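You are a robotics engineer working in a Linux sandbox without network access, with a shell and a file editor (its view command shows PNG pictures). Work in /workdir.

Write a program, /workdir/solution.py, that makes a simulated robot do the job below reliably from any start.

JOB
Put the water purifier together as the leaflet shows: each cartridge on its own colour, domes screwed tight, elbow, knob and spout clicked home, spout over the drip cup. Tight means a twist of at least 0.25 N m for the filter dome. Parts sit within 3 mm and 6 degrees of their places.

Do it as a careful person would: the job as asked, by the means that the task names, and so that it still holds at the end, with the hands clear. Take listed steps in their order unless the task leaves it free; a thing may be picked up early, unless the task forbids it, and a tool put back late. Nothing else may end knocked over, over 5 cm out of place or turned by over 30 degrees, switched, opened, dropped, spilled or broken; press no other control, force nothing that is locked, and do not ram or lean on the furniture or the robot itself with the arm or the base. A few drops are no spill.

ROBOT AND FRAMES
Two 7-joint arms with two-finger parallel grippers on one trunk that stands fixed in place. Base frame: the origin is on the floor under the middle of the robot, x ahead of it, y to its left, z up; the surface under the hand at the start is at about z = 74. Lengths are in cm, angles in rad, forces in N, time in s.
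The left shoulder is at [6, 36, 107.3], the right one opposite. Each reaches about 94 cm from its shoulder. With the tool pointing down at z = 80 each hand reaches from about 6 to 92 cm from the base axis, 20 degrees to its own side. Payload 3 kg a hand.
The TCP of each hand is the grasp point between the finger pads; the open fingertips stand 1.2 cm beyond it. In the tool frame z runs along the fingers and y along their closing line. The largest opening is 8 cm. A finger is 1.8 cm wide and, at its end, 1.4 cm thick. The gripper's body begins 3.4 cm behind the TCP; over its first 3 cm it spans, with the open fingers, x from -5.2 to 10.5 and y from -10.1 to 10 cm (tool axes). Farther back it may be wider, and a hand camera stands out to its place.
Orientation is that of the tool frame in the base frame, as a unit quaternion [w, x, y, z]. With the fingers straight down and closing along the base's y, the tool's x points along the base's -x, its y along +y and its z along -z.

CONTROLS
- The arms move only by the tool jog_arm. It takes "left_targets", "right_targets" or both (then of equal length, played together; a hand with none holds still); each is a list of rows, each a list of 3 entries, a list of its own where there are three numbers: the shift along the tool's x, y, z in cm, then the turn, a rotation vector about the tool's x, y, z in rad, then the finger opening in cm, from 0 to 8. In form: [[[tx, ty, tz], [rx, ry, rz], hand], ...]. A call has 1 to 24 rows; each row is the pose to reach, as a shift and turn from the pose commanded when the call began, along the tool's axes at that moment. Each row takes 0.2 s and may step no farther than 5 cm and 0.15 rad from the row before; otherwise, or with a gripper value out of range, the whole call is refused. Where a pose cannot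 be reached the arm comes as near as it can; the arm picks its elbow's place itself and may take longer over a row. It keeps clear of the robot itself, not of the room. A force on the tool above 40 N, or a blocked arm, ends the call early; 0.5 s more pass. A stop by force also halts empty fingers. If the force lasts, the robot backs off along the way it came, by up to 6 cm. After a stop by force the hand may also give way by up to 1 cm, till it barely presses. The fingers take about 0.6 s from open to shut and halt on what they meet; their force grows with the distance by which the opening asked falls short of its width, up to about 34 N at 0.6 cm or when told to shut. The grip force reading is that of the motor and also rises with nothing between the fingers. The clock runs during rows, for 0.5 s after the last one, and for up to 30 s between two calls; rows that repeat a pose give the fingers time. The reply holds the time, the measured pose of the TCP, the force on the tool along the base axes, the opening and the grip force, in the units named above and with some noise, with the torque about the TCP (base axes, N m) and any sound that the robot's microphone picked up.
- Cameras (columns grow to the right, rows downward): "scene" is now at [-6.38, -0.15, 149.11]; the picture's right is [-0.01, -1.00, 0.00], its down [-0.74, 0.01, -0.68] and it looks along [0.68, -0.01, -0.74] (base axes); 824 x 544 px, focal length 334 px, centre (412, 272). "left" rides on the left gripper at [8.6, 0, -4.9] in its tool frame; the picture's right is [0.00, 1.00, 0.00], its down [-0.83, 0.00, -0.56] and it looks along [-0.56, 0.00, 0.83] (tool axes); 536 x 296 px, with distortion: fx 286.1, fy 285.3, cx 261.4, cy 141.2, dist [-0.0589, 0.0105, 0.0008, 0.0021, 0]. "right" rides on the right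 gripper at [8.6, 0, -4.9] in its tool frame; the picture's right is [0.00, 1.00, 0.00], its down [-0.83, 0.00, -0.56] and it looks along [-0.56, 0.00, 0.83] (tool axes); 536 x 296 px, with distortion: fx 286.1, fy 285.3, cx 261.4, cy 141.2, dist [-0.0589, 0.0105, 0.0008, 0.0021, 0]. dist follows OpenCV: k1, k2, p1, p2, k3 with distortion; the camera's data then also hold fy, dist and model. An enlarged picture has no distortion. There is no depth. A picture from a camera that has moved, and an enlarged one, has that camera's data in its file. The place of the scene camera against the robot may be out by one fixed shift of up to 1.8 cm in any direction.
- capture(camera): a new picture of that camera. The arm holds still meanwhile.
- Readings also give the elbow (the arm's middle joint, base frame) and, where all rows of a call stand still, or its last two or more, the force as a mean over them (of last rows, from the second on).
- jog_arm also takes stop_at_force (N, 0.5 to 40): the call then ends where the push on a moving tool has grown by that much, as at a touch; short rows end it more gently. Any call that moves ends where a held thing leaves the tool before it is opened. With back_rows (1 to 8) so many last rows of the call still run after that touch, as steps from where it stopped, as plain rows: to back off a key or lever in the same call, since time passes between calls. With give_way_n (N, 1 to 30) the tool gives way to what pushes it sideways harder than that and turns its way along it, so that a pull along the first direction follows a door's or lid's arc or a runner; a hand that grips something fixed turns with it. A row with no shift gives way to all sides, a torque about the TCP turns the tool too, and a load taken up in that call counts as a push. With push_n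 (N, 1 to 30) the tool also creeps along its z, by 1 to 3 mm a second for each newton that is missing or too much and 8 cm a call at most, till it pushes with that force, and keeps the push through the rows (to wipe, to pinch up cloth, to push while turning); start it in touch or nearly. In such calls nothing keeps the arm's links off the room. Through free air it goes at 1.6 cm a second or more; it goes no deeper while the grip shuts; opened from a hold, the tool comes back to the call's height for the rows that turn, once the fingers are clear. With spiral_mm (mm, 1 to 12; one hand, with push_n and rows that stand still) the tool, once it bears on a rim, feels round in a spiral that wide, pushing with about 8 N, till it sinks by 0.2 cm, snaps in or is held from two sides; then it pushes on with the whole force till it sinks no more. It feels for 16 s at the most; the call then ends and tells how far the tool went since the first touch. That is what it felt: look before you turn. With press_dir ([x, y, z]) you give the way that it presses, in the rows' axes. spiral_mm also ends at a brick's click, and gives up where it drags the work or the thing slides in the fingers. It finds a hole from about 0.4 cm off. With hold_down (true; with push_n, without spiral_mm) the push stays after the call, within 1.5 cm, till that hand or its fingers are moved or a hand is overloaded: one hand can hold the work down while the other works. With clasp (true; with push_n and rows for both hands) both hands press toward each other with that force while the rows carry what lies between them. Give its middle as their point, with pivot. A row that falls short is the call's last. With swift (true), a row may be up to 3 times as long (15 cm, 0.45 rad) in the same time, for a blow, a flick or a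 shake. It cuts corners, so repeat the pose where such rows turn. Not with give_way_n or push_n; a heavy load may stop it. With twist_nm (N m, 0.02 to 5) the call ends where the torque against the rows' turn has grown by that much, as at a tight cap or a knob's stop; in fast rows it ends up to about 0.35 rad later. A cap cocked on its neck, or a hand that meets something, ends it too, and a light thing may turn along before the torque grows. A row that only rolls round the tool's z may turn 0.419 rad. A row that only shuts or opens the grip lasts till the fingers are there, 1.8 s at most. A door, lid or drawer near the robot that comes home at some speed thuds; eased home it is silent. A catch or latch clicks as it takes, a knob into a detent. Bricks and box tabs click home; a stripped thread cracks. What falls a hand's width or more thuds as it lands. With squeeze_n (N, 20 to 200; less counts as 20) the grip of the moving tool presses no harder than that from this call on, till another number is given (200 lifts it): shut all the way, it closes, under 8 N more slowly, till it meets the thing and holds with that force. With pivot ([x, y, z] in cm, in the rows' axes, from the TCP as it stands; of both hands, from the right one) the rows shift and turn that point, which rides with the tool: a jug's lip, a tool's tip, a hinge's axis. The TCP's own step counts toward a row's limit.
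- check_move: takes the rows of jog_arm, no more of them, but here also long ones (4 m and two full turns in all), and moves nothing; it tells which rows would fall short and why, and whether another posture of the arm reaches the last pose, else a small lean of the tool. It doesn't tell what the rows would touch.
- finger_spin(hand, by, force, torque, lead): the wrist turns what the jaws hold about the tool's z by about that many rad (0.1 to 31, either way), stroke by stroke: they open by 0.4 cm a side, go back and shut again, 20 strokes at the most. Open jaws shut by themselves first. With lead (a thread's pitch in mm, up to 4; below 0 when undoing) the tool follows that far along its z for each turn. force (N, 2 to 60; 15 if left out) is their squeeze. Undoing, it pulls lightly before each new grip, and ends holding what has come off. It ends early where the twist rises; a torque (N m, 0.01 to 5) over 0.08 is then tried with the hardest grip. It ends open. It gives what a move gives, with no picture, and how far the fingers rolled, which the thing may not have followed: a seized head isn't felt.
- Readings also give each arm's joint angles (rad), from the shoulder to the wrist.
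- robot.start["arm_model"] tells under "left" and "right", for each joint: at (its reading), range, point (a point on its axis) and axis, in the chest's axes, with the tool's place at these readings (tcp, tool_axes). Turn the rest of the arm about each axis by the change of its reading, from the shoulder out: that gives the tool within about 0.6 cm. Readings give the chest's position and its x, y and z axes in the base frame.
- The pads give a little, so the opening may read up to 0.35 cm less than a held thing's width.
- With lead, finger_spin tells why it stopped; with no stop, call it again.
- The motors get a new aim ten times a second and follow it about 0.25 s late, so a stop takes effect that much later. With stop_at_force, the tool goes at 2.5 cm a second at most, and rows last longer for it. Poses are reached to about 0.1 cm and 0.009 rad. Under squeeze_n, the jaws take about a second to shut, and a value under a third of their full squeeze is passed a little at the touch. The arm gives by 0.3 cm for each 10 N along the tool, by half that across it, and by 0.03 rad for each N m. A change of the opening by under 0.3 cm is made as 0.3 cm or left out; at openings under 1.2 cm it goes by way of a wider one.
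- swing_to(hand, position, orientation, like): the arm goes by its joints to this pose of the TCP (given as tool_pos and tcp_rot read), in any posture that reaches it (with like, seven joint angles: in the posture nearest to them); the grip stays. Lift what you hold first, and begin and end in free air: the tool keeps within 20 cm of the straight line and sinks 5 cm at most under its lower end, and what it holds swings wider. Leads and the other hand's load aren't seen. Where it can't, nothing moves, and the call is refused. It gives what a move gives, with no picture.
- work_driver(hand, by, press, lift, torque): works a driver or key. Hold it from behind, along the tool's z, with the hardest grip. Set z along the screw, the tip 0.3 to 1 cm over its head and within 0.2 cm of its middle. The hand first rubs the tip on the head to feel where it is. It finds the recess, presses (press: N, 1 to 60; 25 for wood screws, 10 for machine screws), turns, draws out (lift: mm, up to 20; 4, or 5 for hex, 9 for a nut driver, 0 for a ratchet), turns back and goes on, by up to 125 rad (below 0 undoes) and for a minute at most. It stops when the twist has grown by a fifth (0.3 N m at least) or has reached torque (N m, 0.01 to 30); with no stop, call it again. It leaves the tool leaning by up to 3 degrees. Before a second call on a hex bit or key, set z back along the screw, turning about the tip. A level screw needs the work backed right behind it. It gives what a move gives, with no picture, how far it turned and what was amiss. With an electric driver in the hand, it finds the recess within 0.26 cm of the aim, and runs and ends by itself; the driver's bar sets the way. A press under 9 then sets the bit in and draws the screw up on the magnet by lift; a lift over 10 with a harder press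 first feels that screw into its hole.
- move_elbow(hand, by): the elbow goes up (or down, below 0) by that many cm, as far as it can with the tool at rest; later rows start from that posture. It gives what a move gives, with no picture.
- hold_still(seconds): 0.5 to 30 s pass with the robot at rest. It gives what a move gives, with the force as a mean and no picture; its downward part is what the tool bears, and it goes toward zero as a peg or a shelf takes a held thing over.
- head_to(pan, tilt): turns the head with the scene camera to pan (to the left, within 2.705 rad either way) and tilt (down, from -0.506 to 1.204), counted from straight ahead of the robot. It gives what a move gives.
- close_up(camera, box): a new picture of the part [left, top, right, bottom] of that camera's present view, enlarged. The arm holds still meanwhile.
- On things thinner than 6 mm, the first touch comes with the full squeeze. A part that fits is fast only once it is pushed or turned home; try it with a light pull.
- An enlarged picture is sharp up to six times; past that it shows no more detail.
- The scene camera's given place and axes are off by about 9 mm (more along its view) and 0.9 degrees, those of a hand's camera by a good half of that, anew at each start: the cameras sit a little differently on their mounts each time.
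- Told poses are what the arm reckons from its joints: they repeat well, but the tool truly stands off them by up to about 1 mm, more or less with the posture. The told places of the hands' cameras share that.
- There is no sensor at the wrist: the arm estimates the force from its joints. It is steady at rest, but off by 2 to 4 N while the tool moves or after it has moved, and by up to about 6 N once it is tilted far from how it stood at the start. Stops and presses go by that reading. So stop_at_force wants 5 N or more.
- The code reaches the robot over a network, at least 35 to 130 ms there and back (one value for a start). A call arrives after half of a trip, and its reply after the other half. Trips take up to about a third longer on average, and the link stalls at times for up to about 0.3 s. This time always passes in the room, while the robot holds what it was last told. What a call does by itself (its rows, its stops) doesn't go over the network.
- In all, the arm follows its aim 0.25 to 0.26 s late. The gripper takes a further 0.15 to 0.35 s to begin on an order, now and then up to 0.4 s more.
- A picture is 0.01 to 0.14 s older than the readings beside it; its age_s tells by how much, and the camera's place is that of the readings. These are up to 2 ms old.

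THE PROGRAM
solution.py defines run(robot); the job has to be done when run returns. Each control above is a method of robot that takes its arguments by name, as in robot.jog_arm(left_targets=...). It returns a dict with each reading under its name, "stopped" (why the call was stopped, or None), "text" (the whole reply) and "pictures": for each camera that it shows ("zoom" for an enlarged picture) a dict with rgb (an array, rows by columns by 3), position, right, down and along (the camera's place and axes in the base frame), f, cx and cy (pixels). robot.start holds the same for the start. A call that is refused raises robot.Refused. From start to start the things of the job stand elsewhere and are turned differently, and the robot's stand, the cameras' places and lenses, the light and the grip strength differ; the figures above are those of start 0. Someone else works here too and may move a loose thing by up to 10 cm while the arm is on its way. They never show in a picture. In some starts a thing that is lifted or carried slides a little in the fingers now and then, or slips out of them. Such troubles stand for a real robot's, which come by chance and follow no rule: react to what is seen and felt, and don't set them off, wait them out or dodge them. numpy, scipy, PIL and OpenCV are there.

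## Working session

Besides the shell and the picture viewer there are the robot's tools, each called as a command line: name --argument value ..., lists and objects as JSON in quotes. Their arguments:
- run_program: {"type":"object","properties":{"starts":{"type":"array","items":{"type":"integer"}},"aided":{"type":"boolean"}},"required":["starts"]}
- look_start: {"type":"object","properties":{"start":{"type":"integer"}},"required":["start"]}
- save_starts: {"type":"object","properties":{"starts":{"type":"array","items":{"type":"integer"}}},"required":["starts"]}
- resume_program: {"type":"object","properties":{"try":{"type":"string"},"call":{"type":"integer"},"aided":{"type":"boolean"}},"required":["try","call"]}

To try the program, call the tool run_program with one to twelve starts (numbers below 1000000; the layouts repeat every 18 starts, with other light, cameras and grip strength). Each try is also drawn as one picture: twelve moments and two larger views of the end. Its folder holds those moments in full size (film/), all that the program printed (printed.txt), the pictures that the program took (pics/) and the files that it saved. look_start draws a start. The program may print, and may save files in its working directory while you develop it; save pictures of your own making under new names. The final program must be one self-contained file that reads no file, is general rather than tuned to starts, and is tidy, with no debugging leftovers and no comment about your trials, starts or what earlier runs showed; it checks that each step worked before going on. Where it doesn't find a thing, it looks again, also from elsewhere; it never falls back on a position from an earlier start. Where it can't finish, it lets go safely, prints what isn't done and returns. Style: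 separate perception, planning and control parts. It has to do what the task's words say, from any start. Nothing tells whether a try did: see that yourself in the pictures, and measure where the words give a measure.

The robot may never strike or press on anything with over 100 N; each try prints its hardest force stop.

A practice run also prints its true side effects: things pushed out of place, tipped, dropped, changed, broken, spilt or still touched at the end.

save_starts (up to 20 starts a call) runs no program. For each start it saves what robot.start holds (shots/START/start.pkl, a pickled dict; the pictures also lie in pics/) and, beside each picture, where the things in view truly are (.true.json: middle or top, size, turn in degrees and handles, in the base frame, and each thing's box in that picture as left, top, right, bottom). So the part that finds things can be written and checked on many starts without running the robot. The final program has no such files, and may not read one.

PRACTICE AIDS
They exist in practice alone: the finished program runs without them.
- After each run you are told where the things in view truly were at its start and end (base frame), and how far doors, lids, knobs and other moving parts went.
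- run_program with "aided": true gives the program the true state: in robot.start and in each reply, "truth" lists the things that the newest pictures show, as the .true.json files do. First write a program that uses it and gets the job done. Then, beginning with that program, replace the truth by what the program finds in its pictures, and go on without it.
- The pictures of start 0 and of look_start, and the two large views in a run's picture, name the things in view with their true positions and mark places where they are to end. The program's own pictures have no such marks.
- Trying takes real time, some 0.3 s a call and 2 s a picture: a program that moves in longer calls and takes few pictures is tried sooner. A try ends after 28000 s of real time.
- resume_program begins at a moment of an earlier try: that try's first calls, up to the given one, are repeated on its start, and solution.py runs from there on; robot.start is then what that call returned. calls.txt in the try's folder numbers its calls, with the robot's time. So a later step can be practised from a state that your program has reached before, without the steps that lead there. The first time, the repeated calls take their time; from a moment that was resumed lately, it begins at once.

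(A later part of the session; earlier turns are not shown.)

```bash
cd /workdir && cat src/k_skills.py src/l_job.py
```

```text
# ======================================================================================
# Control: picking, placing and fastening
# ======================================================================================

HOVER = 1.0                      # height over a seat at which a part is lined up with it
FIRM_PUSHES = (26.0, 33.0)       # N
TIGHT = 0.5                      # N m; a dome counts as tight from 0.25 on
MOST_STROKES = 60


class Skills:
    """What one hand does with one part. Each skill checks its result, and raises a Setback if that is wrong."""

    def __init__(self, rig, world, planner, sight):
        self.rig, self.world, self.planner, self.sight = rig, world, planner, sight
        self.last_visit = None

    # ---- Coming and going ----

    def approach(self, visit, thing, height, target):
        """Takes the hand through the air and, if its target is still there, down till it is that high over a visit."""
        rig, planner, hand = self.rig, self.planner, visit.hand
        self.last_visit, way = visit, planner.way_down(hand, visit)
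        entry = rig.arms[hand].follow(paced(way[::-1], 3.0), visit.posture)[0][-1]
        rig.travel(planner, hand, entry, lambda posture: planner.can_follow(hand, way, posture, thing))
        if not planner.can_follow(hand, way, rig.posture(hand), thing):
            raise Setback(f"the {hand} arm cannot come down from where it is")
        if target:
            self.sight.confirm(hand, target)
        if not rig.loads[hand]:
            rig.openings[hand] = visit.grip.opening
        rig.move(hand, [*way[:2], raised(way[2], height)], CAREFUL)

    def withdraw(self, hand, back=0.0):
        """Backs the hand off along its fingers, and raises it over the parts."""
        rig = self.rig
        start = backed(rig.aims[hand], back)
        above, entry = self.planner.aloft(start, self.planner.swept_balls(hand))
        rig.move(hand, [start, raised(start, min(1.5, above[2, 3] - start[2, 3]))], 0.6)
        rig.move(hand, [above, entry], 2.5)
        self.last_visit = None

    # ---- Picking ----

    def close_on(self, visit, thing, squeeze):
        rig, hand = self.rig, visit.hand
        self.approach(visit, thing, 3.0, thing)
        self.sight.confirm(hand, thing)
        rig.lead(hand, [backed(visit.tool, visit.grip.back), visit.tool], 0.4, stop_at_force=TOUCH)
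        if rig.miss(hand, visit.tool) > 0.3:
            raise Setback(f"the fingers met something on their way to the {thing.kind.name}")
        rig.set_fingers(hand, 0.0, squeeze_n=squeeze)

    def grasp(self, visit, thing):
        self.close_on(visit, thing, thing.kind.squeeze)
        if not self.rig.holds(visit.hand, visit.grip):
            raise Setback(f"the fingers missed the {thing.kind.name}")
        self.rig.loads[visit.hand] = Load(thing, visit.grip, inverse(visit.tool) @ unspun(visit.part, thing.pose))

    def pick(self, visit, thing):
        self.grasp(visit, thing)
        self.withdraw(visit.hand)
        self.rig.heard = ""
        self.sight.measure_load(visit.hand)
        self.sight.watch(visit.hand)

    # ---- Drawing things over the table ----

    def roll_out(self, visit, thing, berth):
        """Sets the shut fingertips on the part and rolls it toward the berth; it goes about half as far as they do."""
        rig, hand = self.rig, visit.hand
        self.approach(visit, thing, 1.5, thing)
        if rig.feel(hand, raised(visit.tool, -1.3), 5.0) < -1.15:
            raise Setback(f"the fingertips missed the {thing.kind.name}")
        rig.rub(hand, berth.rest @ inverse(thing.pose) @ rig.aims[hand], 6.0)
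        thing.pose = blend(thing.pose, berth.rest, [0.55])[0]
        self.planner.failed.append(visit.tool)
        self.withdraw(hand)

    def drag(self, visit, thing, berth):
        """Pinches the part lightly, however it comes to lie between the fingers, and drags it to the berth."""
        rig, hand = self.rig, visit.hand
        self.close_on(visit, thing, 20)
        if rig.width(hand) < 0.3 or not rig.lead(hand, [berth.rest @ inverse(thing.pose) @ visit.tool], 0.4, stop_at_force=15.0):
            raise Setback(f"the {thing.kind.name} does not come along")
        thing.pose = berth.rest
        rig.set_fingers(hand, visit.grip.opening)
        self.withdraw(hand, visit.grip.back)

    def haul(self, visit, base, berth):
        """Draws the base over the table by one of its necks."""
        rig, hand = self.rig, visit.hand
        self.grasp(visit, base)
        try:
            rig.lead(hand, [berth.rest @ inverse(base.pose) @ visit.tool], 0.2, stop_at_force=30.0)
        finally:
            self.let_go(hand, rig.tool(hand), berth)
        self.sight.measure_base(hand, 1.0)

    # ---- Placing ----

    def line_up(self, hand, place, seat, height):
        """Brings the load exactly over a place on its seat; returns the tool's pose that puts it there."""
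        rig = self.rig
        self.sight.measure_load(hand)
        if seat:
            self.sight.measure_seat(hand, seat, (seat.pose @ place)[:3, 3])
        load, target = rig.loads[hand], seat.pose @ place if seat else place
        if load.thing.kind.shape.fold > 1:
            target = unspun(target, rig.tool(hand) @ load.frame)
        tool = target @ inverse(load.frame)
        rig.trim(hand, raised(tool, height))
        return tool

    def lower(self, visit, berth):
        """Lowers the load till it touches its berth, and makes sure that it has gone in."""
        rig, hand, seat = self.rig, visit.hand, berth.seat
        thing, entry = rig.loads[hand].thing, min(berth.depth, 1.6)
        place, inside = inverse(seat.pose) @ visit.part if seat else visit.part, max(0.3, entry - 0.3) if seat else 0.8
        self.approach(visit, thing, berth.depth + HOVER + 0.5, seat)
        tool = self.line_up(hand, place, seat, berth.depth + HOVER)
        if berth.depth > entry:
            if rig.feel(hand, raised(tool, HOVER), stride=0.4) > 0.3:
                raise Setback(f"the {thing.kind.name} does not pass over what is under it")
            tool = self.line_up(hand, place, seat, HOVER)
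        for attempt in range(3):
            if rig.feel(hand, raised(tool, -0.1)) >= inside and attempt and seat:
                rig.rub(hand, rig.aims[hand], TOUCH, spiral_mm=4)
                tool = raised(rig.tool(hand), -rig.height_over(hand, tool))
            say('left %.2f' % rig.height_over(hand, tool), (rig.tool(hand) - tool)[:2, 3].round(2))  # DEV
            rig.check_load(hand)
            if rig.height_over(hand, tool) < inside:
                return tool
            rig.move(hand, [raised(tool, entry + HOVER)], 0.6)
            tool = self.line_up(hand, place, seat, entry + HOVER)
        raise Setback(f"the {thing.kind.name} does not go in")

    def deliver(self, hand, berths):
        """Lowers the load into the best of the berths; returns the tool's pose there, and that berth."""
        visit, berth = self.planner.placing(hand, berths) if berths else (None, None)
        if visit is None:
            raise Setback(f"the {self.rig.loads[hand].thing.kind.name} cannot be put there as it is held")
        return self.lower(visit, berth), berth

    def let_go(self, hand, tool, berth):
        """Leaves the load, which has been brought to its berth by that pose of the tool."""
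        rig = self.rig
        (thing, grip, frame), rig.loads[hand] = rig.loads[hand], None
        self.world.move(thing, berth.rest @ inverse(berth.release) @ tool @ frame)
        rig.set_fingers(hand, grip.opening)
        self.withdraw(hand, grip.back)

    def carry(self, visit, thing, berth):
        self.pick(visit, thing)
        self.let_go(visit.hand, *self.deliver(visit.hand, [berth]))

    def put_down(self, hand):
        """Leaves the load on a free part of the table, or failing that on whatever is under it."""
        rig, planner, thing = self.rig, self.planner, self.rig.loads[hand].thing
        for berths in (planner.berths(thing, [[hand]], False), planner.berths(thing, [[hand]], True), planner.makeshifts(hand)):
            try:
                tool, berth = self.deliver(hand, berths)
                break
            except Setback:
                self.withdraw(hand)
        else:
            rig.feel(hand, raised(rig.aims[hand], TABLE_Z - rig.aims[hand][2, 3]), stride=0.5)
            tool, berth = rig.tool(hand), Berth(np.eye(4), np.eye(4))
        self.let_go(hand, tool, berth)

    # ---- Fastening; each tells whether the load is home ----

    def settle(self, hand, tool):
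        return self.rig.height_over(hand, tool) < 0.3

    def push(self, hand, tool):
        for force, gap in zip(FIRM_PUSHES, (0.08, 0.2)):
            if self.rig.height_over(hand, tool) > gap:
                self.rig.press(hand, tool, force)
        return self.settle(hand, tool)

    def click(self, hand, tool):
        for force in FIRM_PUSHES:
            if "snap" not in self.rig.heard:
                self.rig.press(hand, tool, force)
        return "snap" in self.rig.heard

    def screw(self, hand, tool):
        """A dome that gets tight before it is down sits askew or on something, and is undone again."""
        rig, load = self.rig, self.rig.loads[hand]
        rig.feel(hand, raised(rig.aims[hand], -0.6))
        due = min(DOME_SINK + rig.height_over(hand, tool), THREAD)
        upright = unspun(pose((*(tool @ load.frame)[:2, 3], rig.tool(hand)[2, 3])) @ DOWN, rig.tool(hand))
        sunk, tight = self.wind(hand, upright, due + 0.4)
        say('screwed %.2f of %.2f' % (sunk, due), tight)  # DEV
        if tight and sunk > due - 0.25:
            return True
        self.wind(hand, raised(upright, -sunk), -THREAD)
        return False

    def wind(self, hand, upright, depth):
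        """Turns the load stroke by stroke till it has sunk or risen so far, or is tight; returns both findings."""
        rig, sunk, inward = self.rig, 0.0, depth > 0
        first, last = sorted(self.planner.roll_range(hand, upright), reverse=not inward)
        for _ in range(MOST_STROKES):
            start = raised(upright, -sunk) @ spin(first)
            rig.set_fingers(hand, rig.loads[hand].grip.width + 1.3)
            rig.roll(hand, first - rig.roll_from(hand, upright))
            rig.trim(hand, start)
            rig.set_fingers(hand, 0.0, squeeze_n=20 if inward else 200)
            rig.check_load(hand)
            gripped = rig.tool(hand)
            easy = rig.roll(hand, last - first, LEAD, twist_nm=0.8 * TIGHT if inward else 5.0)
            sunk += LEAD * (rig.roll_from(hand, upright) - first)
            upright = pose(((gripped + rig.tool(hand)) / 2 - upright)[:3, 3] * (1, 1, 0)) @ upright      # the axis as felt
            if inward and not easy and self.tighten(hand):
                return sunk, True
            if abs(sunk) > abs(depth):
                break
        return sunk, False

    def tighten(self, hand):
        """Twists the load in tiny steps; tells whether it came to resist as a tight dome does."""
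        self.rig.set_fingers(hand, 0.0, squeeze_n=200)
        for _ in range(6):
            self.rig.roll(hand, 0.015)
            say('twist', self.rig.twist(hand), self.rig.readings[f"{hand}_gripper_force"])  # DEV
            if self.rig.twist(hand) > TIGHT:
                return True
        return False

    # ---- After a setback ----

    def unseat(self, hand):
        """Lifts the load out of its seat if a light pull will do; tells whether it did."""
        rig, start = self.rig, self.rig.aims[hand]
        loose = rig.lead(hand, [raised(start, 1.5)], 0.2, stop_at_force=TOUCH)
        if not loose:
            rig.lead(hand, [start], 0.2)
        return loose

    def recover(self):
        """Gets both hands up in the air, and empty."""
        rig, hand, back = self.rig, self.rig.busy_hand, 0.0
        if hand is None:
            return
        if self.last_visit:
            self.planner.failed.append(self.last_visit.tool)
            back = self.last_visit.grip.back * (rig.miss(hand, self.last_visit.tool) < 3)
        if load := rig.loads[hand]:
            rig.set_fingers(hand, 0.0)
            width, load.thing.score = rig.width(hand), 0.0
            rig.loads[hand] = load._replace(grip=load.grip._replace(width=width)) if width > 0.2 else None
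            if not rig.loads[hand]:
                self.world.things.remove(load.thing)
        if not rig.loads[hand] and rig.openings[hand] < 1:
            rig.set_fingers(hand, min(rig.width(hand) + 1.3, 8.0))
        self.withdraw(hand, 0.0 if rig.loads[hand] else back)
        if rig.loads[hand]:
            self.put_down(hand)
# ======================================================================================
# The job: the leaflet's steps, one after the other
# ======================================================================================

PATIENCE = 7               # setbacks that one step may suffer
MOST_MOVES = 24            # moves that one step may take


class Job:
    def __init__(self, robot):
        self.rig, self.world = Rig(robot), World()
        DEVLOG['world'], DEVLOG['job'] = self.world, self  # DEV
        self.planner = Planner(self.world, self.rig)
        self.sight = Sight(self.rig, self.world, self.planner)
        self.skills = Skills(self.rig, self.world, self.planner, self.sight)
        self.tactics = None

    def measured_move(self, step, goal):
        """The next move, planned after a close look at the part that it concerns."""
        measured = [self.world.the(BASE)]
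        while True:
            move = self.tactics.next_move(step, goal)
            things = [move.thing] if move else self.tactics.loose(step.kind)
            thing = next((thing for thing in things if thing not in measured), None)
            if thing is None and move is None:
                raise Setback(f"no {step.kind.name} can be " + ("taken to its place" if things else "seen"))
            if thing is None:
                return move
            self.sight.refresh(thing, move and move.visit)
            measured.append(thing)

    def advance(self, step):
        """Makes one move toward the step's end."""
        goal = self.tactics.goal_of(step)
        for part in self.tactics.loose(step.kind):
            if step.fasten == "settle" and self.tactics.lodged(part, goal.rest):
                part.pose = goal.rest
                if self.sits(part, step):
                    return
        cost, thing, visit, berth, skill = self.measured_move(step, goal)
        log_plan(step, cost, thing, visit, berth, goal, skill)  # DEV
        if berth is goal:
            self.fit(step, thing, visit, goal)
        else:
            getattr(self.skills, skill)(visit, thing, berth)

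    def sits(self, part, step):
        """Counts the step as done by the part if a close look bears that out."""
        part.home, part.score = step, 0.0
        self.sight.check_seat(part)
        return part.home is step

    def fit(self, step, part, visit, goal):
        """Brings the part to its seat unless it is in it already, takes it home, and checks that it sits there."""
        skills, hand = self.skills, visit.hand
        lodged = step.fasten != "settle" and self.tactics.lodged(part, goal.release)
        if lodged:
            skills.grasp(visit, part)
            tool = raised(visit.tool, goal.release[2, 3] - visit.part[2, 3])
        else:
            skills.pick(visit, part)
            tool, _ = skills.deliver(hand, [goal])
        try:
            home = getattr(skills, step.fasten)(hand, tool) or (lodged and skills.settle(hand, raised(tool, -step.sink)))
        except Setback:
            home = lodged = False
        say('home', home, 'left %.2f' % self.rig.height_over(hand, tool))  # DEV
        if lodged and not home and skills.unseat(hand):
            self.world.doubt_all_under(part)
            raise Setback(f"the {part.kind.name} does not go home, and is taken out again")
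        skills.let_go(hand, tool, goal)
        if not (home and self.sits(part, step)):
            raise Setback(f"the {part.kind.name} is not home")

    def look_round(self):
        """Surveys the table; if that fails, again with the head turned aside."""
        pan, tilt = self.rig.readings["head pan, tilt"]
        for aside in (0.0, -0.25, 0.25):
            try:
                if aside:
                    self.rig.call("head_to", pan=pan + aside, tilt=tilt)
                self.sight.survey()
                self.tactics = Tactics(self.world, self.planner)
                snapshot(self, 'world.pkl')  # DEV
                return
            except Setback as setback:
                print(f"Setback: {setback}.")

    def assemble(self):
        """Works through the steps, and ends with a look at the whole. After a setback it takes stock first."""
        moves, setbacks, reviewed, shaken = Counter(), Counter(), False, False
        while self.tactics.open_steps() or not reviewed:
            step = next(iter(self.tactics.open_steps()), None)
            if setbacks[id(step)] > PATIENCE or moves[id(step)] > MOST_MOVES:
                return
            try:
                if shaken or step is None:
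                    self.skills.recover()
                    self.sight.review()
                    reviewed, shaken = True, False
                else:
                    reviewed = False
                    moves[id(step)] += 1
                    self.advance(step)
            except Exception as setback:
                print(f"Setback: {setback}.")
                log_setback(setback)  # DEV
                setbacks[id(step)] += 1
                shaken = True

    def leave(self):
        """Lets go of everything, takes the hands clear, and tells what is not done."""
        for action in (self.skills.recover, lambda: self.rig.park(self.planner)):
            try:
                action()
            except Setback as setback:
                print(f"Setback: {setback}.")
        if self.tactics is None:
            print("Nothing is done: the purifier's base could not be measured.")
        elif self.tactics.open_steps():
            print("Not fitted:", ", ".join(step.kind.name for step in self.tactics.open_steps()) + ".")
        else:
            print("The purifier is put together.")


def run(robot):
    job = Job(robot)
    try:
        job.look_round()
        if job.tactics:
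            job.assemble()
    finally:
        job.leave()
        log_end(job)  # DEV
```

```bash
cd /workdir && cat exp/mcall.sh exp/again.sh; grep -n "def find_fixture" -A32 src/g_world.py; grep -n "^LIKELY\|^SURE\|^FIRST_DOUBT\|^BARE" src/*.py
```

```text
export OMP_NUM_THREADS=1 OPENBLAS_NUM_THREADS=1; cd /workdir/exp
python3 mc.py "range(0,18,2)" "$1" > /tmp/a.txt 2>&1 &
python3 mc.py "range(1,18,2)" "$1" > /tmp/b.txt 2>&1; wait; cat /tmp/a.txt /tmp/b.txt
export OMP_NUM_THREADS=1 OPENBLAS_NUM_THREADS=1; cd /workdir/exp
python3 mc.py again 0 > /tmp/a.txt 2>&1 & python3 mc.py again 1 > /tmp/b.txt 2>&1; wait; cat /tmp/a.txt /tmp/b.txt | sed 's/.pkl 0 0//' | cut -c1-170
190:def find_fixture(world, kind, view):
191-    """Looks for the base, the leaflet or a piece of wood, and enters it or its new pose."""
192-    view.cover(claimed=[solid for thing in world.things if thing.kind not in KIT + [kind] for solid in thing.solids])
193-    spots, base = world.table_points(max(0.08 * kind.shape.size, 0.6)), world.the(BASE)
194-    if base is not None:
195-        spots = spots[norm(spots - base.centre) < (15 if kind is BASE else 45)]
196-    guesses = rough_guesses(kind, kind.rests, view, spots, 0.08 * kind.shape.size)
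197-    if kind is LEAFLET:
198-        guesses = guesses[guesses[:, 0, 2] < -0.5]
199-    if len(guesses):
200-        match = best_fit(kind.shape, guesses, [view], fixture_spread(kind), count=6)
201-        log_match("fixture", kind, match, [view])  # DEV
202-        if match.score > 0.22 and world.the(kind):
203-            world.move(world.the(kind), match.pose)
204-            world.the(kind).score = 1.0
205-        elif match.score > 0.22:
206-            world.things.append(Thing(kind, match.pose))
207-    return world.the(kind)
208-
209-
210-def find_table(world, view):
211-    """Fits the table's outline. Walls are taken to stand along its edges, but for the front one."""
212-    grid = flat_grid((5, -110), (135, 90), 0.5, TABLE_Z).reshape(-1, 3)
213-    tones, seen = view.cover(claimed=world.solids()).tones_at(grid)
214-    worth = np.where(seen, likeness(view, tones, COLOURS.index("table")) - 0.4, -0.02)
215-
216-    def outline(heading):
217-        places = grid[:, :2] @ turn(heading * EZ)[:2, :2]
218-        bounds, total = np.array([(45.0, -15.0), (75.0, 25.0)]), 0
219-        for axis in (0, 1, 0, 1):
220-            within = (places[:, 1 - axis] > bounds[0, 1 - axis]) & (places[:, 1 - axis] < bounds[1, 1 - axis])
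221-            sums = np.cumsum(np.bincount(((places[within, axis] + 200) * 4).astype(int), worth[within], 1600))
222-            last = np.argmax(sums - np.minimum.accumulate(sums))
src/c_parts.py:274:BARE_METAL = (GRID, SPOUT)                # they have no colour of their own to be told by
src/g_world.py:5:SURE, LIKELY = 0.5, 0.28      # scores of a match
src/g_world.py:7:FIRST_DOUBT = 4.0             # how far off things may be before the cameras are calibrated
```

```bash
cd /workdir && grep -n "fixture" runs/035_start76/log.txt | head -12 | cut -c1-200; for r in 035_start72 035_start76 035_start83 035_start87; do echo $r; grep -n "check" runs/$r/log.txt | grep -i "grid\|cup" | cut -c1-220; done; grep -h "fixture" runs/0*_start*/log.txt | grep -i "base" | awk '{print}' | cut -c1-120 | sort -k6 | head -10
```

```text
1:   2 fixture #0 purifier base 0.21 sh1.00 sn0.72 e4014399 [62.43, -31.11, 77.11] tilt 0 
6:  18 fixture #0 purifier base 0.34 sh1.00 sn0.76 e6145399 [61.81, -30.61, 77.1] tilt 0 
7:  19 fixture #0 leaflet 0.38 sh1.00 sn0.67 e4862299 [88.49, -23.91, 87.06] tilt 60 
9:  23 fixture #0 purifier base 0.35 sh1.00 sn0.75 e5145399 [61.82, -30.6, 77.1] tilt 0 
10:  23 fixture #0 leaflet 0.39 sh1.00 sn0.67 e4861299 [88.45, -23.91, 87.09] tilt 60 
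40: 113 fixture #33 leaflet 0.46 sh1.00 sn0.72 e6762399 [89.47, -20.31, 87.12] tilt 60 
41: 115 fixture #33 board 0.50 sh1.00 sn0.85 e5755499 [44.31, -28.08, 74.9] tilt 0 
42: 117 fixture #33 block 0.48 sh1.00 sn0.72 e6384699 [73.96, 1.69, 75.09] tilt 0 
035_start72
868:2946 check #304 drip cup 0.65 sh1.00 sn0.83 e8989895 [68.39, -10.83, 77.72] tilt 0 moved [-0.12, -0.02, 0.02, -0.2, 0.09, -0.0]
898:3010 check #317 drip grid 0.72 sh1.00 sn0.82 e9889996 [68.42, -10.84, 79.05] tilt 0 moved [0.0, -0.03, -0.03, 0.01, 0.24, -0.08]
035_start76
993:3386 check #341 drip cup 0.66 sh1.00 sn0.82 e8889895 [56.73, -30.39, 77.67] tilt 0 moved [-0.02, -0.05, -0.03, -0.31, -0.01, 0.0]
1023:3473 check #354 drip grid 0.69 sh1.00 sn0.71 e7989897 [56.76, -30.57, 79.06] tilt 0 moved [-0.03, -0.17, -0.01, 0.07, 0.17, -0.37]
035_start83
840:2865 check #298 drip cup 0.66 sh1.00 sn0.87 e7998796 [66.95, -25.5, 77.63] tilt 0 moved [-0.09, 0.03, -0.07, -0.02, 0.01, -0.0]
869:2939 check #311 drip grid 0.71 sh1.00 sn0.87 e9989897 [66.94, -25.81, 79.01] tilt 0 moved [-0.03, -0.35, -0.07, -0.01, 0.31, -1.32]
900:2970 check #317 drip grid 0.70 sh1.00 sn0.66 e9888897 [66.94, -25.73, 79.1] tilt 0 moved [-0.13, -0.22, 0.03, -0.21, 0.09, -0.56]
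035_start87
888:3092 check #310 drip cup 0.65 sh1.00 sn0.88 e6898896 [51.82, -28.69, 77.7] tilt 0 moved [-0.03, 0.03, 0.0, 0.25, 0.26, -0.0]
925:3198 check #323 drip grid 0.71 sh1.00 sn0.76 e9988996 [51.93, -28.43, 79.05] tilt 1 moved [-0.01, 0.22, -0.03, 0.36, 0.39, 0.51]
   2 fixture #0 purifier base 0.21 sh1.00 sn0.72 e4014399 [62.43, -31.11, 77.11] tilt 0 
   2 fixture #0 purifier base 0.26 sh1.00 e2521199 [51.95, -8.94, 77.1] tilt 0 
   2 fixture #0 purifier base 0.26 sh1.00 e2521199 [51.95, -8.94, 77.1] tilt 0 
   4 fixture #0 purifier base 0.27 sh1.00 e2134399 [67.33, -28.33, 77.12] tilt 0 
   2 fixture #0 purifier base 0.27 sh1.00 e2423199 [51.6, -31.89, 77.09] tilt 0 
  11 fixture #0 purifier base 0.27 sh1.00 e2531299 [51.95, -8.95, 77.09] tilt 0 
  15 fixture #0 purifier base 0.27 sh1.00 e3421299 [51.91, -8.68, 77.07] tilt 0 
  13 fixture #0 purifier base 0.27 sh1.00 e3522199 [51.63, -31.9, 77.1] tilt 0 
  18 fixture #0 purifier base 0.27 sh1.00 sn0.58 e3512399 [53.66, -21.46, 77.1] tilt 0 
   2 fixture #0 purifier base 0.28 sh1.00 e4134399 [67.54, -19.59, 77.11] tilt 0 
```

```bash
cd /workdir && cat src/h_tactics.py src/z_dev.py
```

```text
# ======================================================================================
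# Planning: the leaflet's steps, and which part to move next
# ======================================================================================

# A step: the part's pose on the base when it is let go, how far it sinks after that, how deep it
# reaches into its seat, the skill that takes it home, and the step whose part is its seat, if the base is not.
Step = namedtuple("Step", "kind place sink depth fasten seat", defaults=[None])


def leaflet_steps(paint):
    cup = Step(CUP, CUP_RIM, 0, 0.5, "settle")
    return [*(Step(RING, neck, neck[2, 3] - DECK, 0.6, "settle") for neck in NECKS),
            *(Step(CARTRIDGES[paint[index]], neck, 0, 1.6, "push") for index, neck in enumerate(NECKS)),
            *(Step(STOPPER, raised(neck, CARTRIDGE_HEIGHT), 0, 1.0, "push") for neck in NECKS),
            *(Step(DOME, neck, DOME_SINK, CARTRIDGE_HEIGHT + 1.7, "screw") for neck in NECKS),
            Step(KNOB, KNOB_STEM, 0, 1.1, "click"),
            Step(ELBOW, ELBOW_SOCKET @ spin(np.pi), 0, 1.2, "click"),
            cup, Step(GRID, raised(CUP_RIM, CUP_HEIGHT - GRID_STEP), 0, GRID_STEP, "settle", cup),
            Step(SPOUT, SPOUT_SOCKET @ spin(np.pi), 0, 1.2, "click")]


def best_of(moves):
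    return min(filter(None, moves), key=lambda move: move.cost, default=None)


def dearer(move, extra):
    return move and move._replace(cost=move.cost + extra)


class Tactics:
    """Keeps to the order of the steps, and makes room where the parts lie too close for the hand."""

    def __init__(self, world, planner):
        self.world, self.planner, self.steps = world, planner, leaflet_steps(world.paint)
        self.safe = {}             # where parts lie that can wait there for their turn
        self.stuck = {}            # during which step there was no way to put a part aside

    def part_of(self, step):
        return next((part for part in self.world.parts if part.home is step), None)

    def open_steps(self):
        return [step for step in self.steps if not self.part_of(step)]

    def loose(self, *kinds):
        return [part for part in self.world.all_of(*kinds or KIT) if not part.home]

    def astray(self, part):
        """Whether a loose part lies on the base."""
        return distances(self.world.the(BASE).solids[0], np.array([*part.centre[:2], TABLE_Z + 1])) < 0

    def lodged(self, part, place):
        """Whether a loose part stands at a place in its seat, or only a little above it."""
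        offset = misplacement(part.kind.shape, part.pose, place)
        return norm(offset[:2]) < 0.4 and offset[2] < 0.6 and norm(offset[3:]) < 0.09

    def fixed(self):
        return [thing for thing in self.world.things if thing.home or thing.kind not in KIT]

    def goal_of(self, step):
        base = self.world.the(BASE)
        release = base.pose @ step.place
        return Berth(release, raised(release, -step.sink), self.part_of(step.seat) if step.seat else base, step.depth)

    def outlook(self, part, reserved=()):
        """A planner for the time when the part's turn comes at the latest; it keeps off the reserved places."""
        steps = self.open_steps()
        turn = max(index for index, step in enumerate(steps) if step.kind is part.kind)
        fitted = [Thing(step.kind, self.goal_of(step).rest) for step in steps[:turn]]
        margins = [solid._replace(radius=solid.radius + 0.5) for thing in fitted for solid in thing.solids]
        return self.planner.among(self.fixed() + fitted + [part], [*margins, *reserved])

    def clearing(self, part, options, pinned=(), reserved=(), stuck=()):
        """The best of a planner's options for the part, or else a move that takes a loose part out of their way."""
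        kept, blockers = self.fixed() + [part, *pinned, *stuck], []
        if move := best_of(options(self.planner, part)):
            return move
        wanted = best_of(options(self.planner.among(kept), part))
        if not wanted or len(pinned) > 1:
            return None
        others = [other for other in self.loose() if other not in kept and norm(other.centre - part.centre) < 35]
        for other in sorted(others, key=lambda other: (bool(self.planner.picks(other)), -norm(other.centre - part.centre))):
            move = best_of(options(self.planner.among(kept + [other]), part))
            (kept if move else blockers).append(other)
            wanted = move or wanted
        move = best_of(self.aside(other, (*pinned, part), [*reserved, *self.planner.footprint(wanted)]) for other in blockers)
        if blockers and not move:
            return self.clearing(part, options, pinned, reserved, (*stuck, *blockers))
        return dearer(move, 8 * len(blockers))

    def room_for(self, part, pinned=(), reserved=()):
        """A move that helps a hand to get at the part: another part goes aside, or this one is drawn out."""
        if self.planner.picks(part):
            return None
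        move = self.clearing(part, Planner.lifts, pinned, reserved)
        if move and move.cost < 30:
            return move
        return best_of([move, dearer(self.clearing(part, Planner.strokes, pinned, reserved), 20)])

    def aside(self, part, pinned=(), reserved=()):
        """A move toward putting the part where it can wait for its turn."""
        later = self.outlook(part, reserved)
        for step in reversed(self.open_steps()):
            if step.kind is part.kind and (move := self.planner.transfer(part, self.goal_of(step), later)):
                return move
        return self.room_for(part, pinned, reserved)

    def endangered(self, part):
        """Whether the growing purifier will keep the hand from the part."""
        if norm(self.safe.get(part, np.inf) - part.centre) < 0.5:
            return False
        if self.astray(part):
            return True
        later = self.outlook(part)
        if later.picks(part) or (not self.planner.among(self.fixed() + [part]).picks(part) and later.strokes(part)):
            self.safe[part] = part.centre
            return False
        return True

    def next_move(self, step, goal):
        """The next move toward the step's goal; None if there is none."""
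        if step.kind is RING and (move := self.clearing(self.world.the(BASE), Planner.hauls)):
            return move
        for part in self.loose():
            if part.kind is not step.kind and self.stuck.get(part) is not step and self.endangered(part):
                if move := self.aside(part):
                    return move
                self.stuck[part] = step
        for astray in (True, False):
            parts = [part for part in self.loose(step.kind) if self.astray(part) == astray]
            if move := best_of(self.planner.transfer(part, goal) for part in parts) or best_of(map(self.room_for, parts)):
                return move
        return None
# development logging (not part of the final program)
import pickle, time, os, json
DEVLOG = dict(t0=time.time(), pics=[], matches=[], truth=[], calls=0, quiet=False, file=None, n=0)
def say(*a):
    if DEVLOG['file'] is None: DEVLOG['file'] = open('log.txt' if os.path.basename(os.path.dirname(os.getcwd())) == 'runs' else '/tmp/devlog.txt', 'w')
    print('%4.0f' % (time.time() - DEVLOG['t0']), *a, file=DEVLOG['file'], flush=True)
def in_run(): return os.path.basename(os.path.dirname(os.getcwd())) == 'runs'
def log_call(name, a, r):
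    h = a.get('hand') or ('left' if 'left_targets' in a else 'right')
    extra = ' '.join(l for l in r['text'].split('head pan, tilt')[-1].split('\n')[1:] if 'picture' not in l)[:260]
    opts = {k: v for k, v in a.items() if 'targets' not in k and k not in ('hand', 'position', 'orientation', 'like')}
    say('   ', name[:5], h[0], len(a.get(h + '_targets', [])) or '', opts or '', r[h + '_tool_pos'], 'F', r[h + '_ft_force'], 'w', r[h + '_width'], extra)
    if r.get('truth'): DEVLOG['truth'] = r['truth']
def log_picture(p, cam, rig):
    if not in_run(): return
    DEVLOG['n'] += 1; os.makedirs('v', exist_ok=True)
    d = {k: v for k, v in p.items() if k != 'rgb'}
    d.update(jpg=cv2.imencode('.jpg', np.asarray(p['rgb']), [cv2.IMWRITE_JPEG_QUALITY, 96])[1], cam=cam, tool={h: rig.tool(h) for h in HANDS}, q={h: rig.posture(h) for h in HANDS}, width={h: rig.width(h) for h in HANDS},
             mount=rig.cameras[cam].mount_error, tone=rig.cameras[cam].table_tone, world=dump_world(DEVLOG['world']) if 'world' in DEVLOG else None)
    pickle.dump(d, open('v/%03d.pkl' % DEVLOG['n'], 'wb'))
def dump_world(W):
    return dict(things=[(t.kind.name, t.pose) for t in W.things], homes=[t.home and [s is t.home for s in DEVLOG['job'].tactics.steps].index(True) for t in W.things], table=W.table, bounds=W.table_bounds, walls=[tuple(s) for s in W.walls], clutter=[tuple(s) for s in W.clutter])
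def log_match(tag, kind, m, views, ref=None):
    c = apply(m.pose, kind.shape.centre); tilt = np.degrees(np.arccos(np.clip(m.pose[2, 2], -1, 1)))
    e = sum(evidence(kind.shape, m.pose[None], v, .1) for v in views); e = ''.join(str(min(9, int(10 * x))) for x in e[0, 0] / (e[1, 0] + 1e-9))
    s = '' if ref is None else 'moved %s' % np.round(offset_of(m.pose, ref, kind.shape.centre) * [1, 1, 1, 57, 57, 57], 2).tolist()
    say('%s #%d %s %.2f sh%.2f sn%.2f e%s %s tilt %.0f' % (tag, DEVLOG['n'], kind.name, m.score, m.share, snugness(kind.shape, m.pose, views), e, np.round(c, 2).tolist(), tilt), s)
    if not in_run() or (tag == 'find' and m.score < .28): return
    for i, v in enumerate(views[-2:]):
        uv = v.project(apply(m.pose, kind.shape.hull))[0]; c = (np.clip(uv.min(0), 0, [v.width, v.height]) + np.clip(uv.max(0), 0, [v.width, v.height])) / 2
        r = max(20, .65 * np.max(np.clip(uv.max(0), 0, [v.width, v.height]) - np.clip(uv.min(0), 0, [v.width, v.height]))); k = 150 / r
        im = cv2.warpAffine(v.rgb, np.array([[k, 0, 150 - k * c[0]], [0, k, 150 - k * c[1]]]), (300, 300))
        ed = kind.shape.outline(apply(inverse(m.pose), v.eye)); P = apply(m.pose, ed[:, :3]); uv, d = v.project(P)
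        for u, ok in zip(uv, v.shows(P)):
            if np.abs(u).max() < 9000: cv2.circle(im, tuple(np.round(((u - c) * k + 150) * 4).astype(int)), 3, (0, 255, 0) if ok else (255, 0, 255), -1, cv2.LINE_AA, 2)
        cv2.putText(im, '%s %d %.2f' % (tag, DEVLOG['n'] - len(views[-2:]) + 1 + i, m.score), (3, 292), 0, .55, (255, 255, 0), 1)
        DEVLOG['calls'] += 1; os.makedirs('m', exist_ok=True); cv2.imwrite('m/%04d_%s_%03d_%s.jpg' % (DEVLOG['calls'], tag.replace(' ', ''), DEVLOG['n'], kind.name.split()[-1]), im[..., ::-1])
def restore(rig, world, run):
    "skips the survey: world and camera calibration from an earlier run of the same start"
    import glob
    kinds = {k.name: k for k in KIT + [BASE, BOARD, BLOCK, LEAFLET]}; folder = glob.glob('/workdir/runs/%s*' % run)[0]
    d = pickle.load(open(folder + '/world.pkl', 'rb')); world.doubt = 0
    world.things = [Thing(kinds[k], T) for k, T in d['things']]; world.table = d['table']; world.table_bounds = d['bounds']
    world.walls = [Solid(*s) for s in d['walls']]; world.clutter = [Solid(*s) for s in d['clutter']]; world.paint = {0: 'white', 1: 'black', 2: 'orange'}
    for t, h in zip(world.things, d['homes']): t.home = h
    if 'cams' in d:
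        for c, (m, t) in d['cams'].items(): rig.cameras[c].mount_error, rig.cameras[c].table_tone = m, t
        return
    for f in sorted(glob.glob(folder + '/v/*.pkl')):
        p = pickle.load(open(f, 'rb')); rig.cameras[p['cam']].mount_error, rig.cameras[p['cam']].table_tone = p['mount'], p['tone']
def snapshot(job, name):
    d = dump_world(job.world); d['cams'] = {c: (k.mount_error, k.table_tone) for c, k in job.rig.cameras.items()}
    pickle.dump(d, open(name, 'wb'))
def log_plan(step, cost, thing, visit, berth, goal, skill):
    say('PLAN', step.kind.name, '|', thing.kind.name, '%.1f' % cost, visit.hand, 'grip', ([g is visit.grip for g in thing.kind.grips] + [True]).index(True), 'lean %.0f' % np.degrees(np.arccos(np.clip(-visit.tool[2, 2], -1, 1))),
        skill, 'goal' if berth is goal else (berth.rest[:3, 3].round(1).tolist(), berth.seat and berth.seat.kind.name), 'clock', DEVLOG['job'].rig.readings['clock'])
def log_setback(e):
    import traceback; say('SETBACK', e if isinstance(e, Setback) else traceback.format_exc())
def log_end(job):
    snapshot(job, 'end.pkl')
    import resource; r = resource.getrusage(resource.RUSAGE_SELF); print('%.0f s, cpu %.0f, %d MB' % (time.time() - DEVLOG['t0'], r.ru_utime, r.ru_maxrss / 1024), 'pics', DEVLOG['n'])
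def revive(robot, run, n):
    "a Job with the world as it was at picture n of a run (for resume_program)"
    import glob
    folder = glob.glob('/workdir/runs/%s*' % run)[0]; S = pickle.load(open('/workdir/shots/0/start.pkl', 'rb'))
    for k in ('arm_model', 'pictures'):
        if not robot.start.get(k) or k == 'pictures': robot.start[k] = S[k]
    job = Job(robot); restore(job.rig, job.world, run); job.tactics = Tactics(job.world, job.planner)
    d = pickle.load(open(folder + '/v/%03d.pkl' % n, 'rb'))['world']; kinds = {k.name: k for k in KIT + [BASE, BOARD, BLOCK, LEAFLET]}
    job.world.things = [Thing(kinds[k], T) for k, T in d['things']]
    for t, h in zip(job.world.things, d['homes']): t.home = None if h is None else job.tactics.steps[h]
    return job
```

```bash
cd /workdir && sed -n 838,902p runs/035_start83/log.txt | cut -c1-210; grep -n "GRID\|CUP" src/c_parts.py | cut -c1-220
```

```text
2863     jog_a r 12  [67.07, -31.66, 94.43] F [0.8, 1.3, -3.5] w 6.97 
2864 seat #298 purifier base 0.30 sh0.16 sn0.87 e9799989 [72.95, -22.48, 77.1] tilt 0 moved [0.02, -0.05, -0.0, 0.0, -0.0, 0.02]
2865 check #298 drip cup 0.66 sh1.00 sn0.87 e7998796 [66.95, -25.5, 77.63] tilt 0 moved [-0.09, 0.03, -0.07, -0.02, 0.01, -0.0]
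2871     jog_a r 20  [66.14, -46.6, 94.56] F [2.9, 1.4, -2.7] w 6.97 
2875     jog_a r 10  [73.11, -43.59, 94.4] F [-0.2, 0.2, -3.4] w 6.97 
2876 inspect #300 drip grid 0.81 sh1.00 sn0.91 e9989999 [68.66, -50.68, 75.04] tilt 0 
2878 PLAN drip grid | drip grid 1.8 right grip 2 lean 12 carry goal clock 1273.1
2882     jog_a r 10  [68.65, -50.7, 94.56] F [0.5, -0.7, -1.2] w 6.97 
2882 glance #302 drip grid 0.61 sh0.66 sn0.98 e9999899 [68.67, -50.69, 75.01] tilt 1 moved [0.01, -0.01, -0.03, -0.22, -0.74, 0.09]
2886     jog_a r 12  [68.72, -50.65, 79.42] F [0.1, -0.1, -2.1] w 2.98 
2886 glance #303 drip grid 0.74 sh1.00 sn0.94 e9969999 [68.61, -50.62, 75.01] tilt 0 moved [-0.05, 0.06, -0.04, -0.12, -0.36, 0.11]
2889     jog_a r 8 {'stop_at_force': 8.0} [68.69, -50.66, 76.38] F [0.7, 0.6, -1.7] w 2.98 
2891     jog_a r 2 {'squeeze_n': 200} [68.69, -50.67, 76.37] F [0.7, 0.5, -1.8] w 1.05 
2893     jog_a r 3  [68.62, -50.67, 77.85] F [0.9, -0.5, -2.9] w 1.05 
2897     jog_a r 8  [68.62, -50.68, 95.61] F [0.4, -0.3, -3.2] w 1.05 
2898 in hand #304 drip grid 0.50 sh0.75 sn0.83 e8666697 [0.34, -0.04, 1.28] tilt 169 moved [0.06, -0.04, -0.02, -0.13, -0.51, 0.03]
2902     jog_a r 8  [67.01, -25.45, 95.55] F [0.2, -0.5, -3.6] w 1.05 
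2902 glance #306 drip cup 0.49 sh0.62 sn0.91 e0999996 [66.95, -25.48, 77.62] tilt 0 moved [-0.1, 0.04, -0.08, 0.06, -0.24, 0.0]
2906     jog_a r 11  [67.16, -25.53, 82.47] F [0.3, -0.3, -2.6] w 1.05 
2907 in hand #307 drip grid 0.62 sh0.74 sn0.80 e8988897 [0.33, -0.05, 1.25] tilt 168 moved [-0.01, -0.01, -0.03, 0.08, 0.12, -0.04]
2908 seat #308 drip cup 0.51 sh0.78 sn0.88 e8898794 [66.92, -25.48, 77.7] tilt 0 moved [-0.13, 0.04, -0.0, -0.0, -0.0, 0.0]
2910     jog_a r 1  [66.97, -25.5, 82.0] F [1.2, -0.4, -2.6] w 1.05 
2915     jog_a r 9 {'stop_at_force': 8.0} [67.03, -25.47, 80.36] F [1.1, -1.4, -0.8] w 1.05 
2915 left -0.00 [ 0.04 -0.04]
2915 home True left -0.00
2924     jog_a r 2  [66.98, -25.46, 80.33] F [1.5, -1.0, 0.0] w 2.94 
2928     jog_a r 3  [66.95, -25.44, 81.74] F [0.3, -1.7, -3.7] w 2.94 
2931     jog_a r 6  [66.97, -25.39, 94.46] F [0.2, -1.3, -2.5] w 2.94 
2932     jog_a r 1  [64.95, -25.28, 94.52] F [1.3, 0.2, -2.3] w 2.94 
2937     jog_a r 13  [67.27, -24.45, 94.45] F [0.8, -0.7, -1.8] w 2.94 
2938 seat #311 purifier base 0.25 sh0.19 sn0.70 e7699079 [73.0, -22.46, 77.1] tilt 0 moved [0.05, 0.02, 0.0, 0.0, 0.0, -0.03]
2939 check #311 drip grid 0.71 sh1.00 sn0.87 e9989897 [66.94, -25.81, 79.01] tilt 0 moved [-0.03, -0.35, -0.07, -0.01, 0.31, -1.32]
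2939 SETBACK the drip grid is not home
2940     jog_a r 1  [67.27, -24.47, 94.47] F [0.5, -0.9, -1.7] w 2.94 
2941     jog_a r 1  [67.27, -24.47, 94.47] F [0.7, -0.8, -1.8] w 2.94 
2946     jog_a r 18  [36.67, -35.92, 158.38] F [1.6, -2.0, -1.2] w 2.94 
2951 glance #312 purifier base 0.62 sh0.71 sn0.86 e8978899 [72.95, -22.4, 77.07] tilt 0 moved [-0.05, 0.06, -0.03, 0.11, -0.03, -0.09]
2951 glance #312 board 0.85 sh1.00 sn0.89 e8999999 [55.04, -22.77, 74.81] tilt 0 moved [-0.17, -0.01, -0.08, -0.04, 0.03, 0.06]
2952 glance #312 block 0.58 sh0.80 sn0.81 e8698989 [77.13, 4.93, 75.1] tilt 0 moved [-0.01, 0.0, -0.0, 0.01, -0.08, 0.03]
2952 glance #312 white cartridge 0.13 sh0.00 sn0.00 e0000000 [79.13, -13.37, 82.85] tilt 0 moved [0.0, 0.0, 0.0, 0.0, 0.0, 0.0]
2952 glance #312 black cartridge 0.13 sh0.00 sn0.00 e0000000 [77.43, -23.23, 82.85] tilt 0 moved [0.0, 0.0, 0.0, 0.0, 0.0, 0.0]
2952 glance #312 orange cartridge 0.13 sh0.00 sn0.00 e0000000 [75.73, -33.08, 82.85] tilt 0 moved [0.0, 0.0, 0.0, 0.0, 0.0, 0.0]
2952 glance #312 sealing ring 0.11 sh0.49 sn0.93 e6105609 [79.22, -13.33, 77.14] tilt 0 moved [0.08, 0.04, 0.08, -0.13, 0.18, -0.0]
2952 glance #312 sealing ring 0.12 sh0.46 sn0.92 e7003809 [75.79, -33.1, 77.11] tilt 1 moved [0.06, -0.02, 0.05, -0.4, -0.48, -0.0]
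2952 glance #312 sealing ring 0.09 sh0.45 sn0.88 e6000807 [77.49, -23.18, 77.11] tilt 1 moved [0.06, 0.05, 0.05, 0.62, 0.17, 0.01]
2952 glance #312 hose elbow 0.60 sh0.96 sn0.78 e7787798 [69.91, -9.28, 79.22] tilt 1 moved [0.03, 0.09, -0.03, -0.04, -0.52, 0.24]
2952 glance #312 stopper 0.13 sh0.00 sn0.00 e0000000 [79.13, -13.37, 87.41] tilt 0 moved [0.0, 0.0, 0.0, 0.0, 0.0, 0.0]
2952 glance #312 stopper 0.13 sh0.00 sn0.00 e0000000 [77.43, -23.23, 87.41] tilt 0 moved [0.0, 0.0, 0.0, 0.0, 0.0, 0.0]
2952 glance #312 stopper 0.13 sh0.00 sn0.00 e0000000 [75.73, -33.08, 87.41] tilt 0 moved [0.0, 0.0, 0.0, 0.0, 0.0, 0.0]
2952 glance #312 knob 0.55 sh1.00 sn0.86 e9698869 [68.55, -17.06, 78.16] tilt 1 moved [0.0, 0.07, -0.01, -0.65, -0.93, 0.0]
2952 glance #312 drip cup 0.47 sh0.71 sn0.54 e9655996 [66.96, -25.63, 77.76] tilt 3 moved [-0.0, -0.18, 0.06, 0.17, -2.92, 0.01]
2952 glance #312 spout 0.72 sh1.00 sn0.88 e9989899 [83.09, 4.71, 81.05] tilt 0 moved [-0.01, 0.0, -0.02, -0.21, 0.05, -0.3]
2952 glance #312 filter dome 0.37 sh0.84 sn0.78 e6474594 [79.11, -13.31, 83.48] tilt 0 moved [-0.03, 0.06, -0.02, 0.08, 0.35, -0.0]
2952 glance #312 drip grid 0.67 sh1.00 sn0.75 e8778897 [66.94, -25.7, 78.98] tilt 1 moved [0.01, 0.1, -0.03, 0.23, 0.2, 0.62]
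2952 glance #312 filter dome 0.39 sh0.84 sn0.81 e5563595 [77.37, -23.17, 83.47] tilt 0 moved [-0.06, 0.06, -0.03, 0.12, 0.33, -0.0]
2952 glance #312 filter dome 0.39 sh0.84 sn0.84 e5464587 [75.66, -33.04, 83.45] tilt 0 moved [-0.07, 0.04, -0.05, 0.14, 0.31, -0.0]
2958     jog_a r 18  [67.4, -24.8, 94.52] F [0.3, 0.6, -2.8] w 2.94 
2961     jog_a r 6  [58.02, -19.92, 94.58] F [1.4, 0.9, -1.8] w 2.94 
2962 inspect #314 drip grid 0.70 sh1.00 sn0.89 e8989897 [66.96, -25.76, 78.94] tilt 1 
2964     jog_a r 5  [67.77, -25.32, 94.4] F [1.2, 0.0, -2.8] w 2.94 
2969     jog_a r 13  [69.67, -30.56, 94.4] F [0.1, -0.6, -2.4] w 2.94 
2970 seat #317 purifier base 0.27 sh0.19 sn0.73 e8980099 [72.97, -22.47, 77.1] tilt 0 moved [-0.03, -0.01, -0.0, -0.0, -0.0, -0.0]
2970 check #317 drip grid 0.70 sh1.00 sn0.66 e9888897 [66.94, -25.73, 79.1] tilt 0 moved [-0.13, -0.22, 0.03, -0.21, 0.09, -0.56]
2978     jog_a r 19  [36.38, -35.86, 158.23] F [2.1, -2.9, -2.6] w 2.94 
2983     jog_a l 20  [72.81, 9.01, 95.98] F [-1.0, 0.6, 0.3] w 5.25 
9:KNOB_STEM, CUP_RIM = pose((-4.5, -5.3, 3.2)), pose((4.0, -5.3, DECK))
15:CARTRIDGE_HEIGHT, DOME_HEIGHT, CUP_HEIGHT, GRID_STEP = 8.5, 12.4, 1.8, 0.6
33:    shape.lathe([(3.2, 0), (3.2, 0.5), (3.0, 0.5), (2.8, 0)], None, CUP_RIM, soft=(0, 3))
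35:                        cylinder(3.2, 0, 0.5, CUP_RIM))
99:    profile = [(0, 0), (2.7, 0), (2.7, CUP_HEIGHT), (2.4, CUP_HEIGHT), (2.4, 0.4), (0, 0.4)]
100:    return Shape(ROUND).lathe(profile, "slate").finish(cylinder(2.7, 0, CUP_HEIGHT))
104:    profile = [(0, 0), (2.3, 0), (2.3, GRID_STEP), (2.7, GRID_STEP), (2.7, 0.9), (0.6, 0.9), (0.6, 2.0), (0.48, 2.15),
109:    return shape.finish(cylinder(2.3, 0, GRID_STEP), cylinder(2.7, GRID_STEP, 0.9), cylinder(0.6, 0.9, 2.15))
267:CUP = Kind("drip cup", cup_shape(), [tilted(0), tilted(90), tilted(180)],
270:GRID = Kind("drip grid", grid_shape(), [tilted(0), tilted(151)],
274:BARE_METAL = (GRID, SPOUT)                # they have no colour of their own to be told by
275:KIT = [*CARTRIDGES.values(), *[DOME] * 3, *[RING] * 3, ELBOW, *[STOPPER] * 3, KNOB, CUP, GRID, SPOUT]
```

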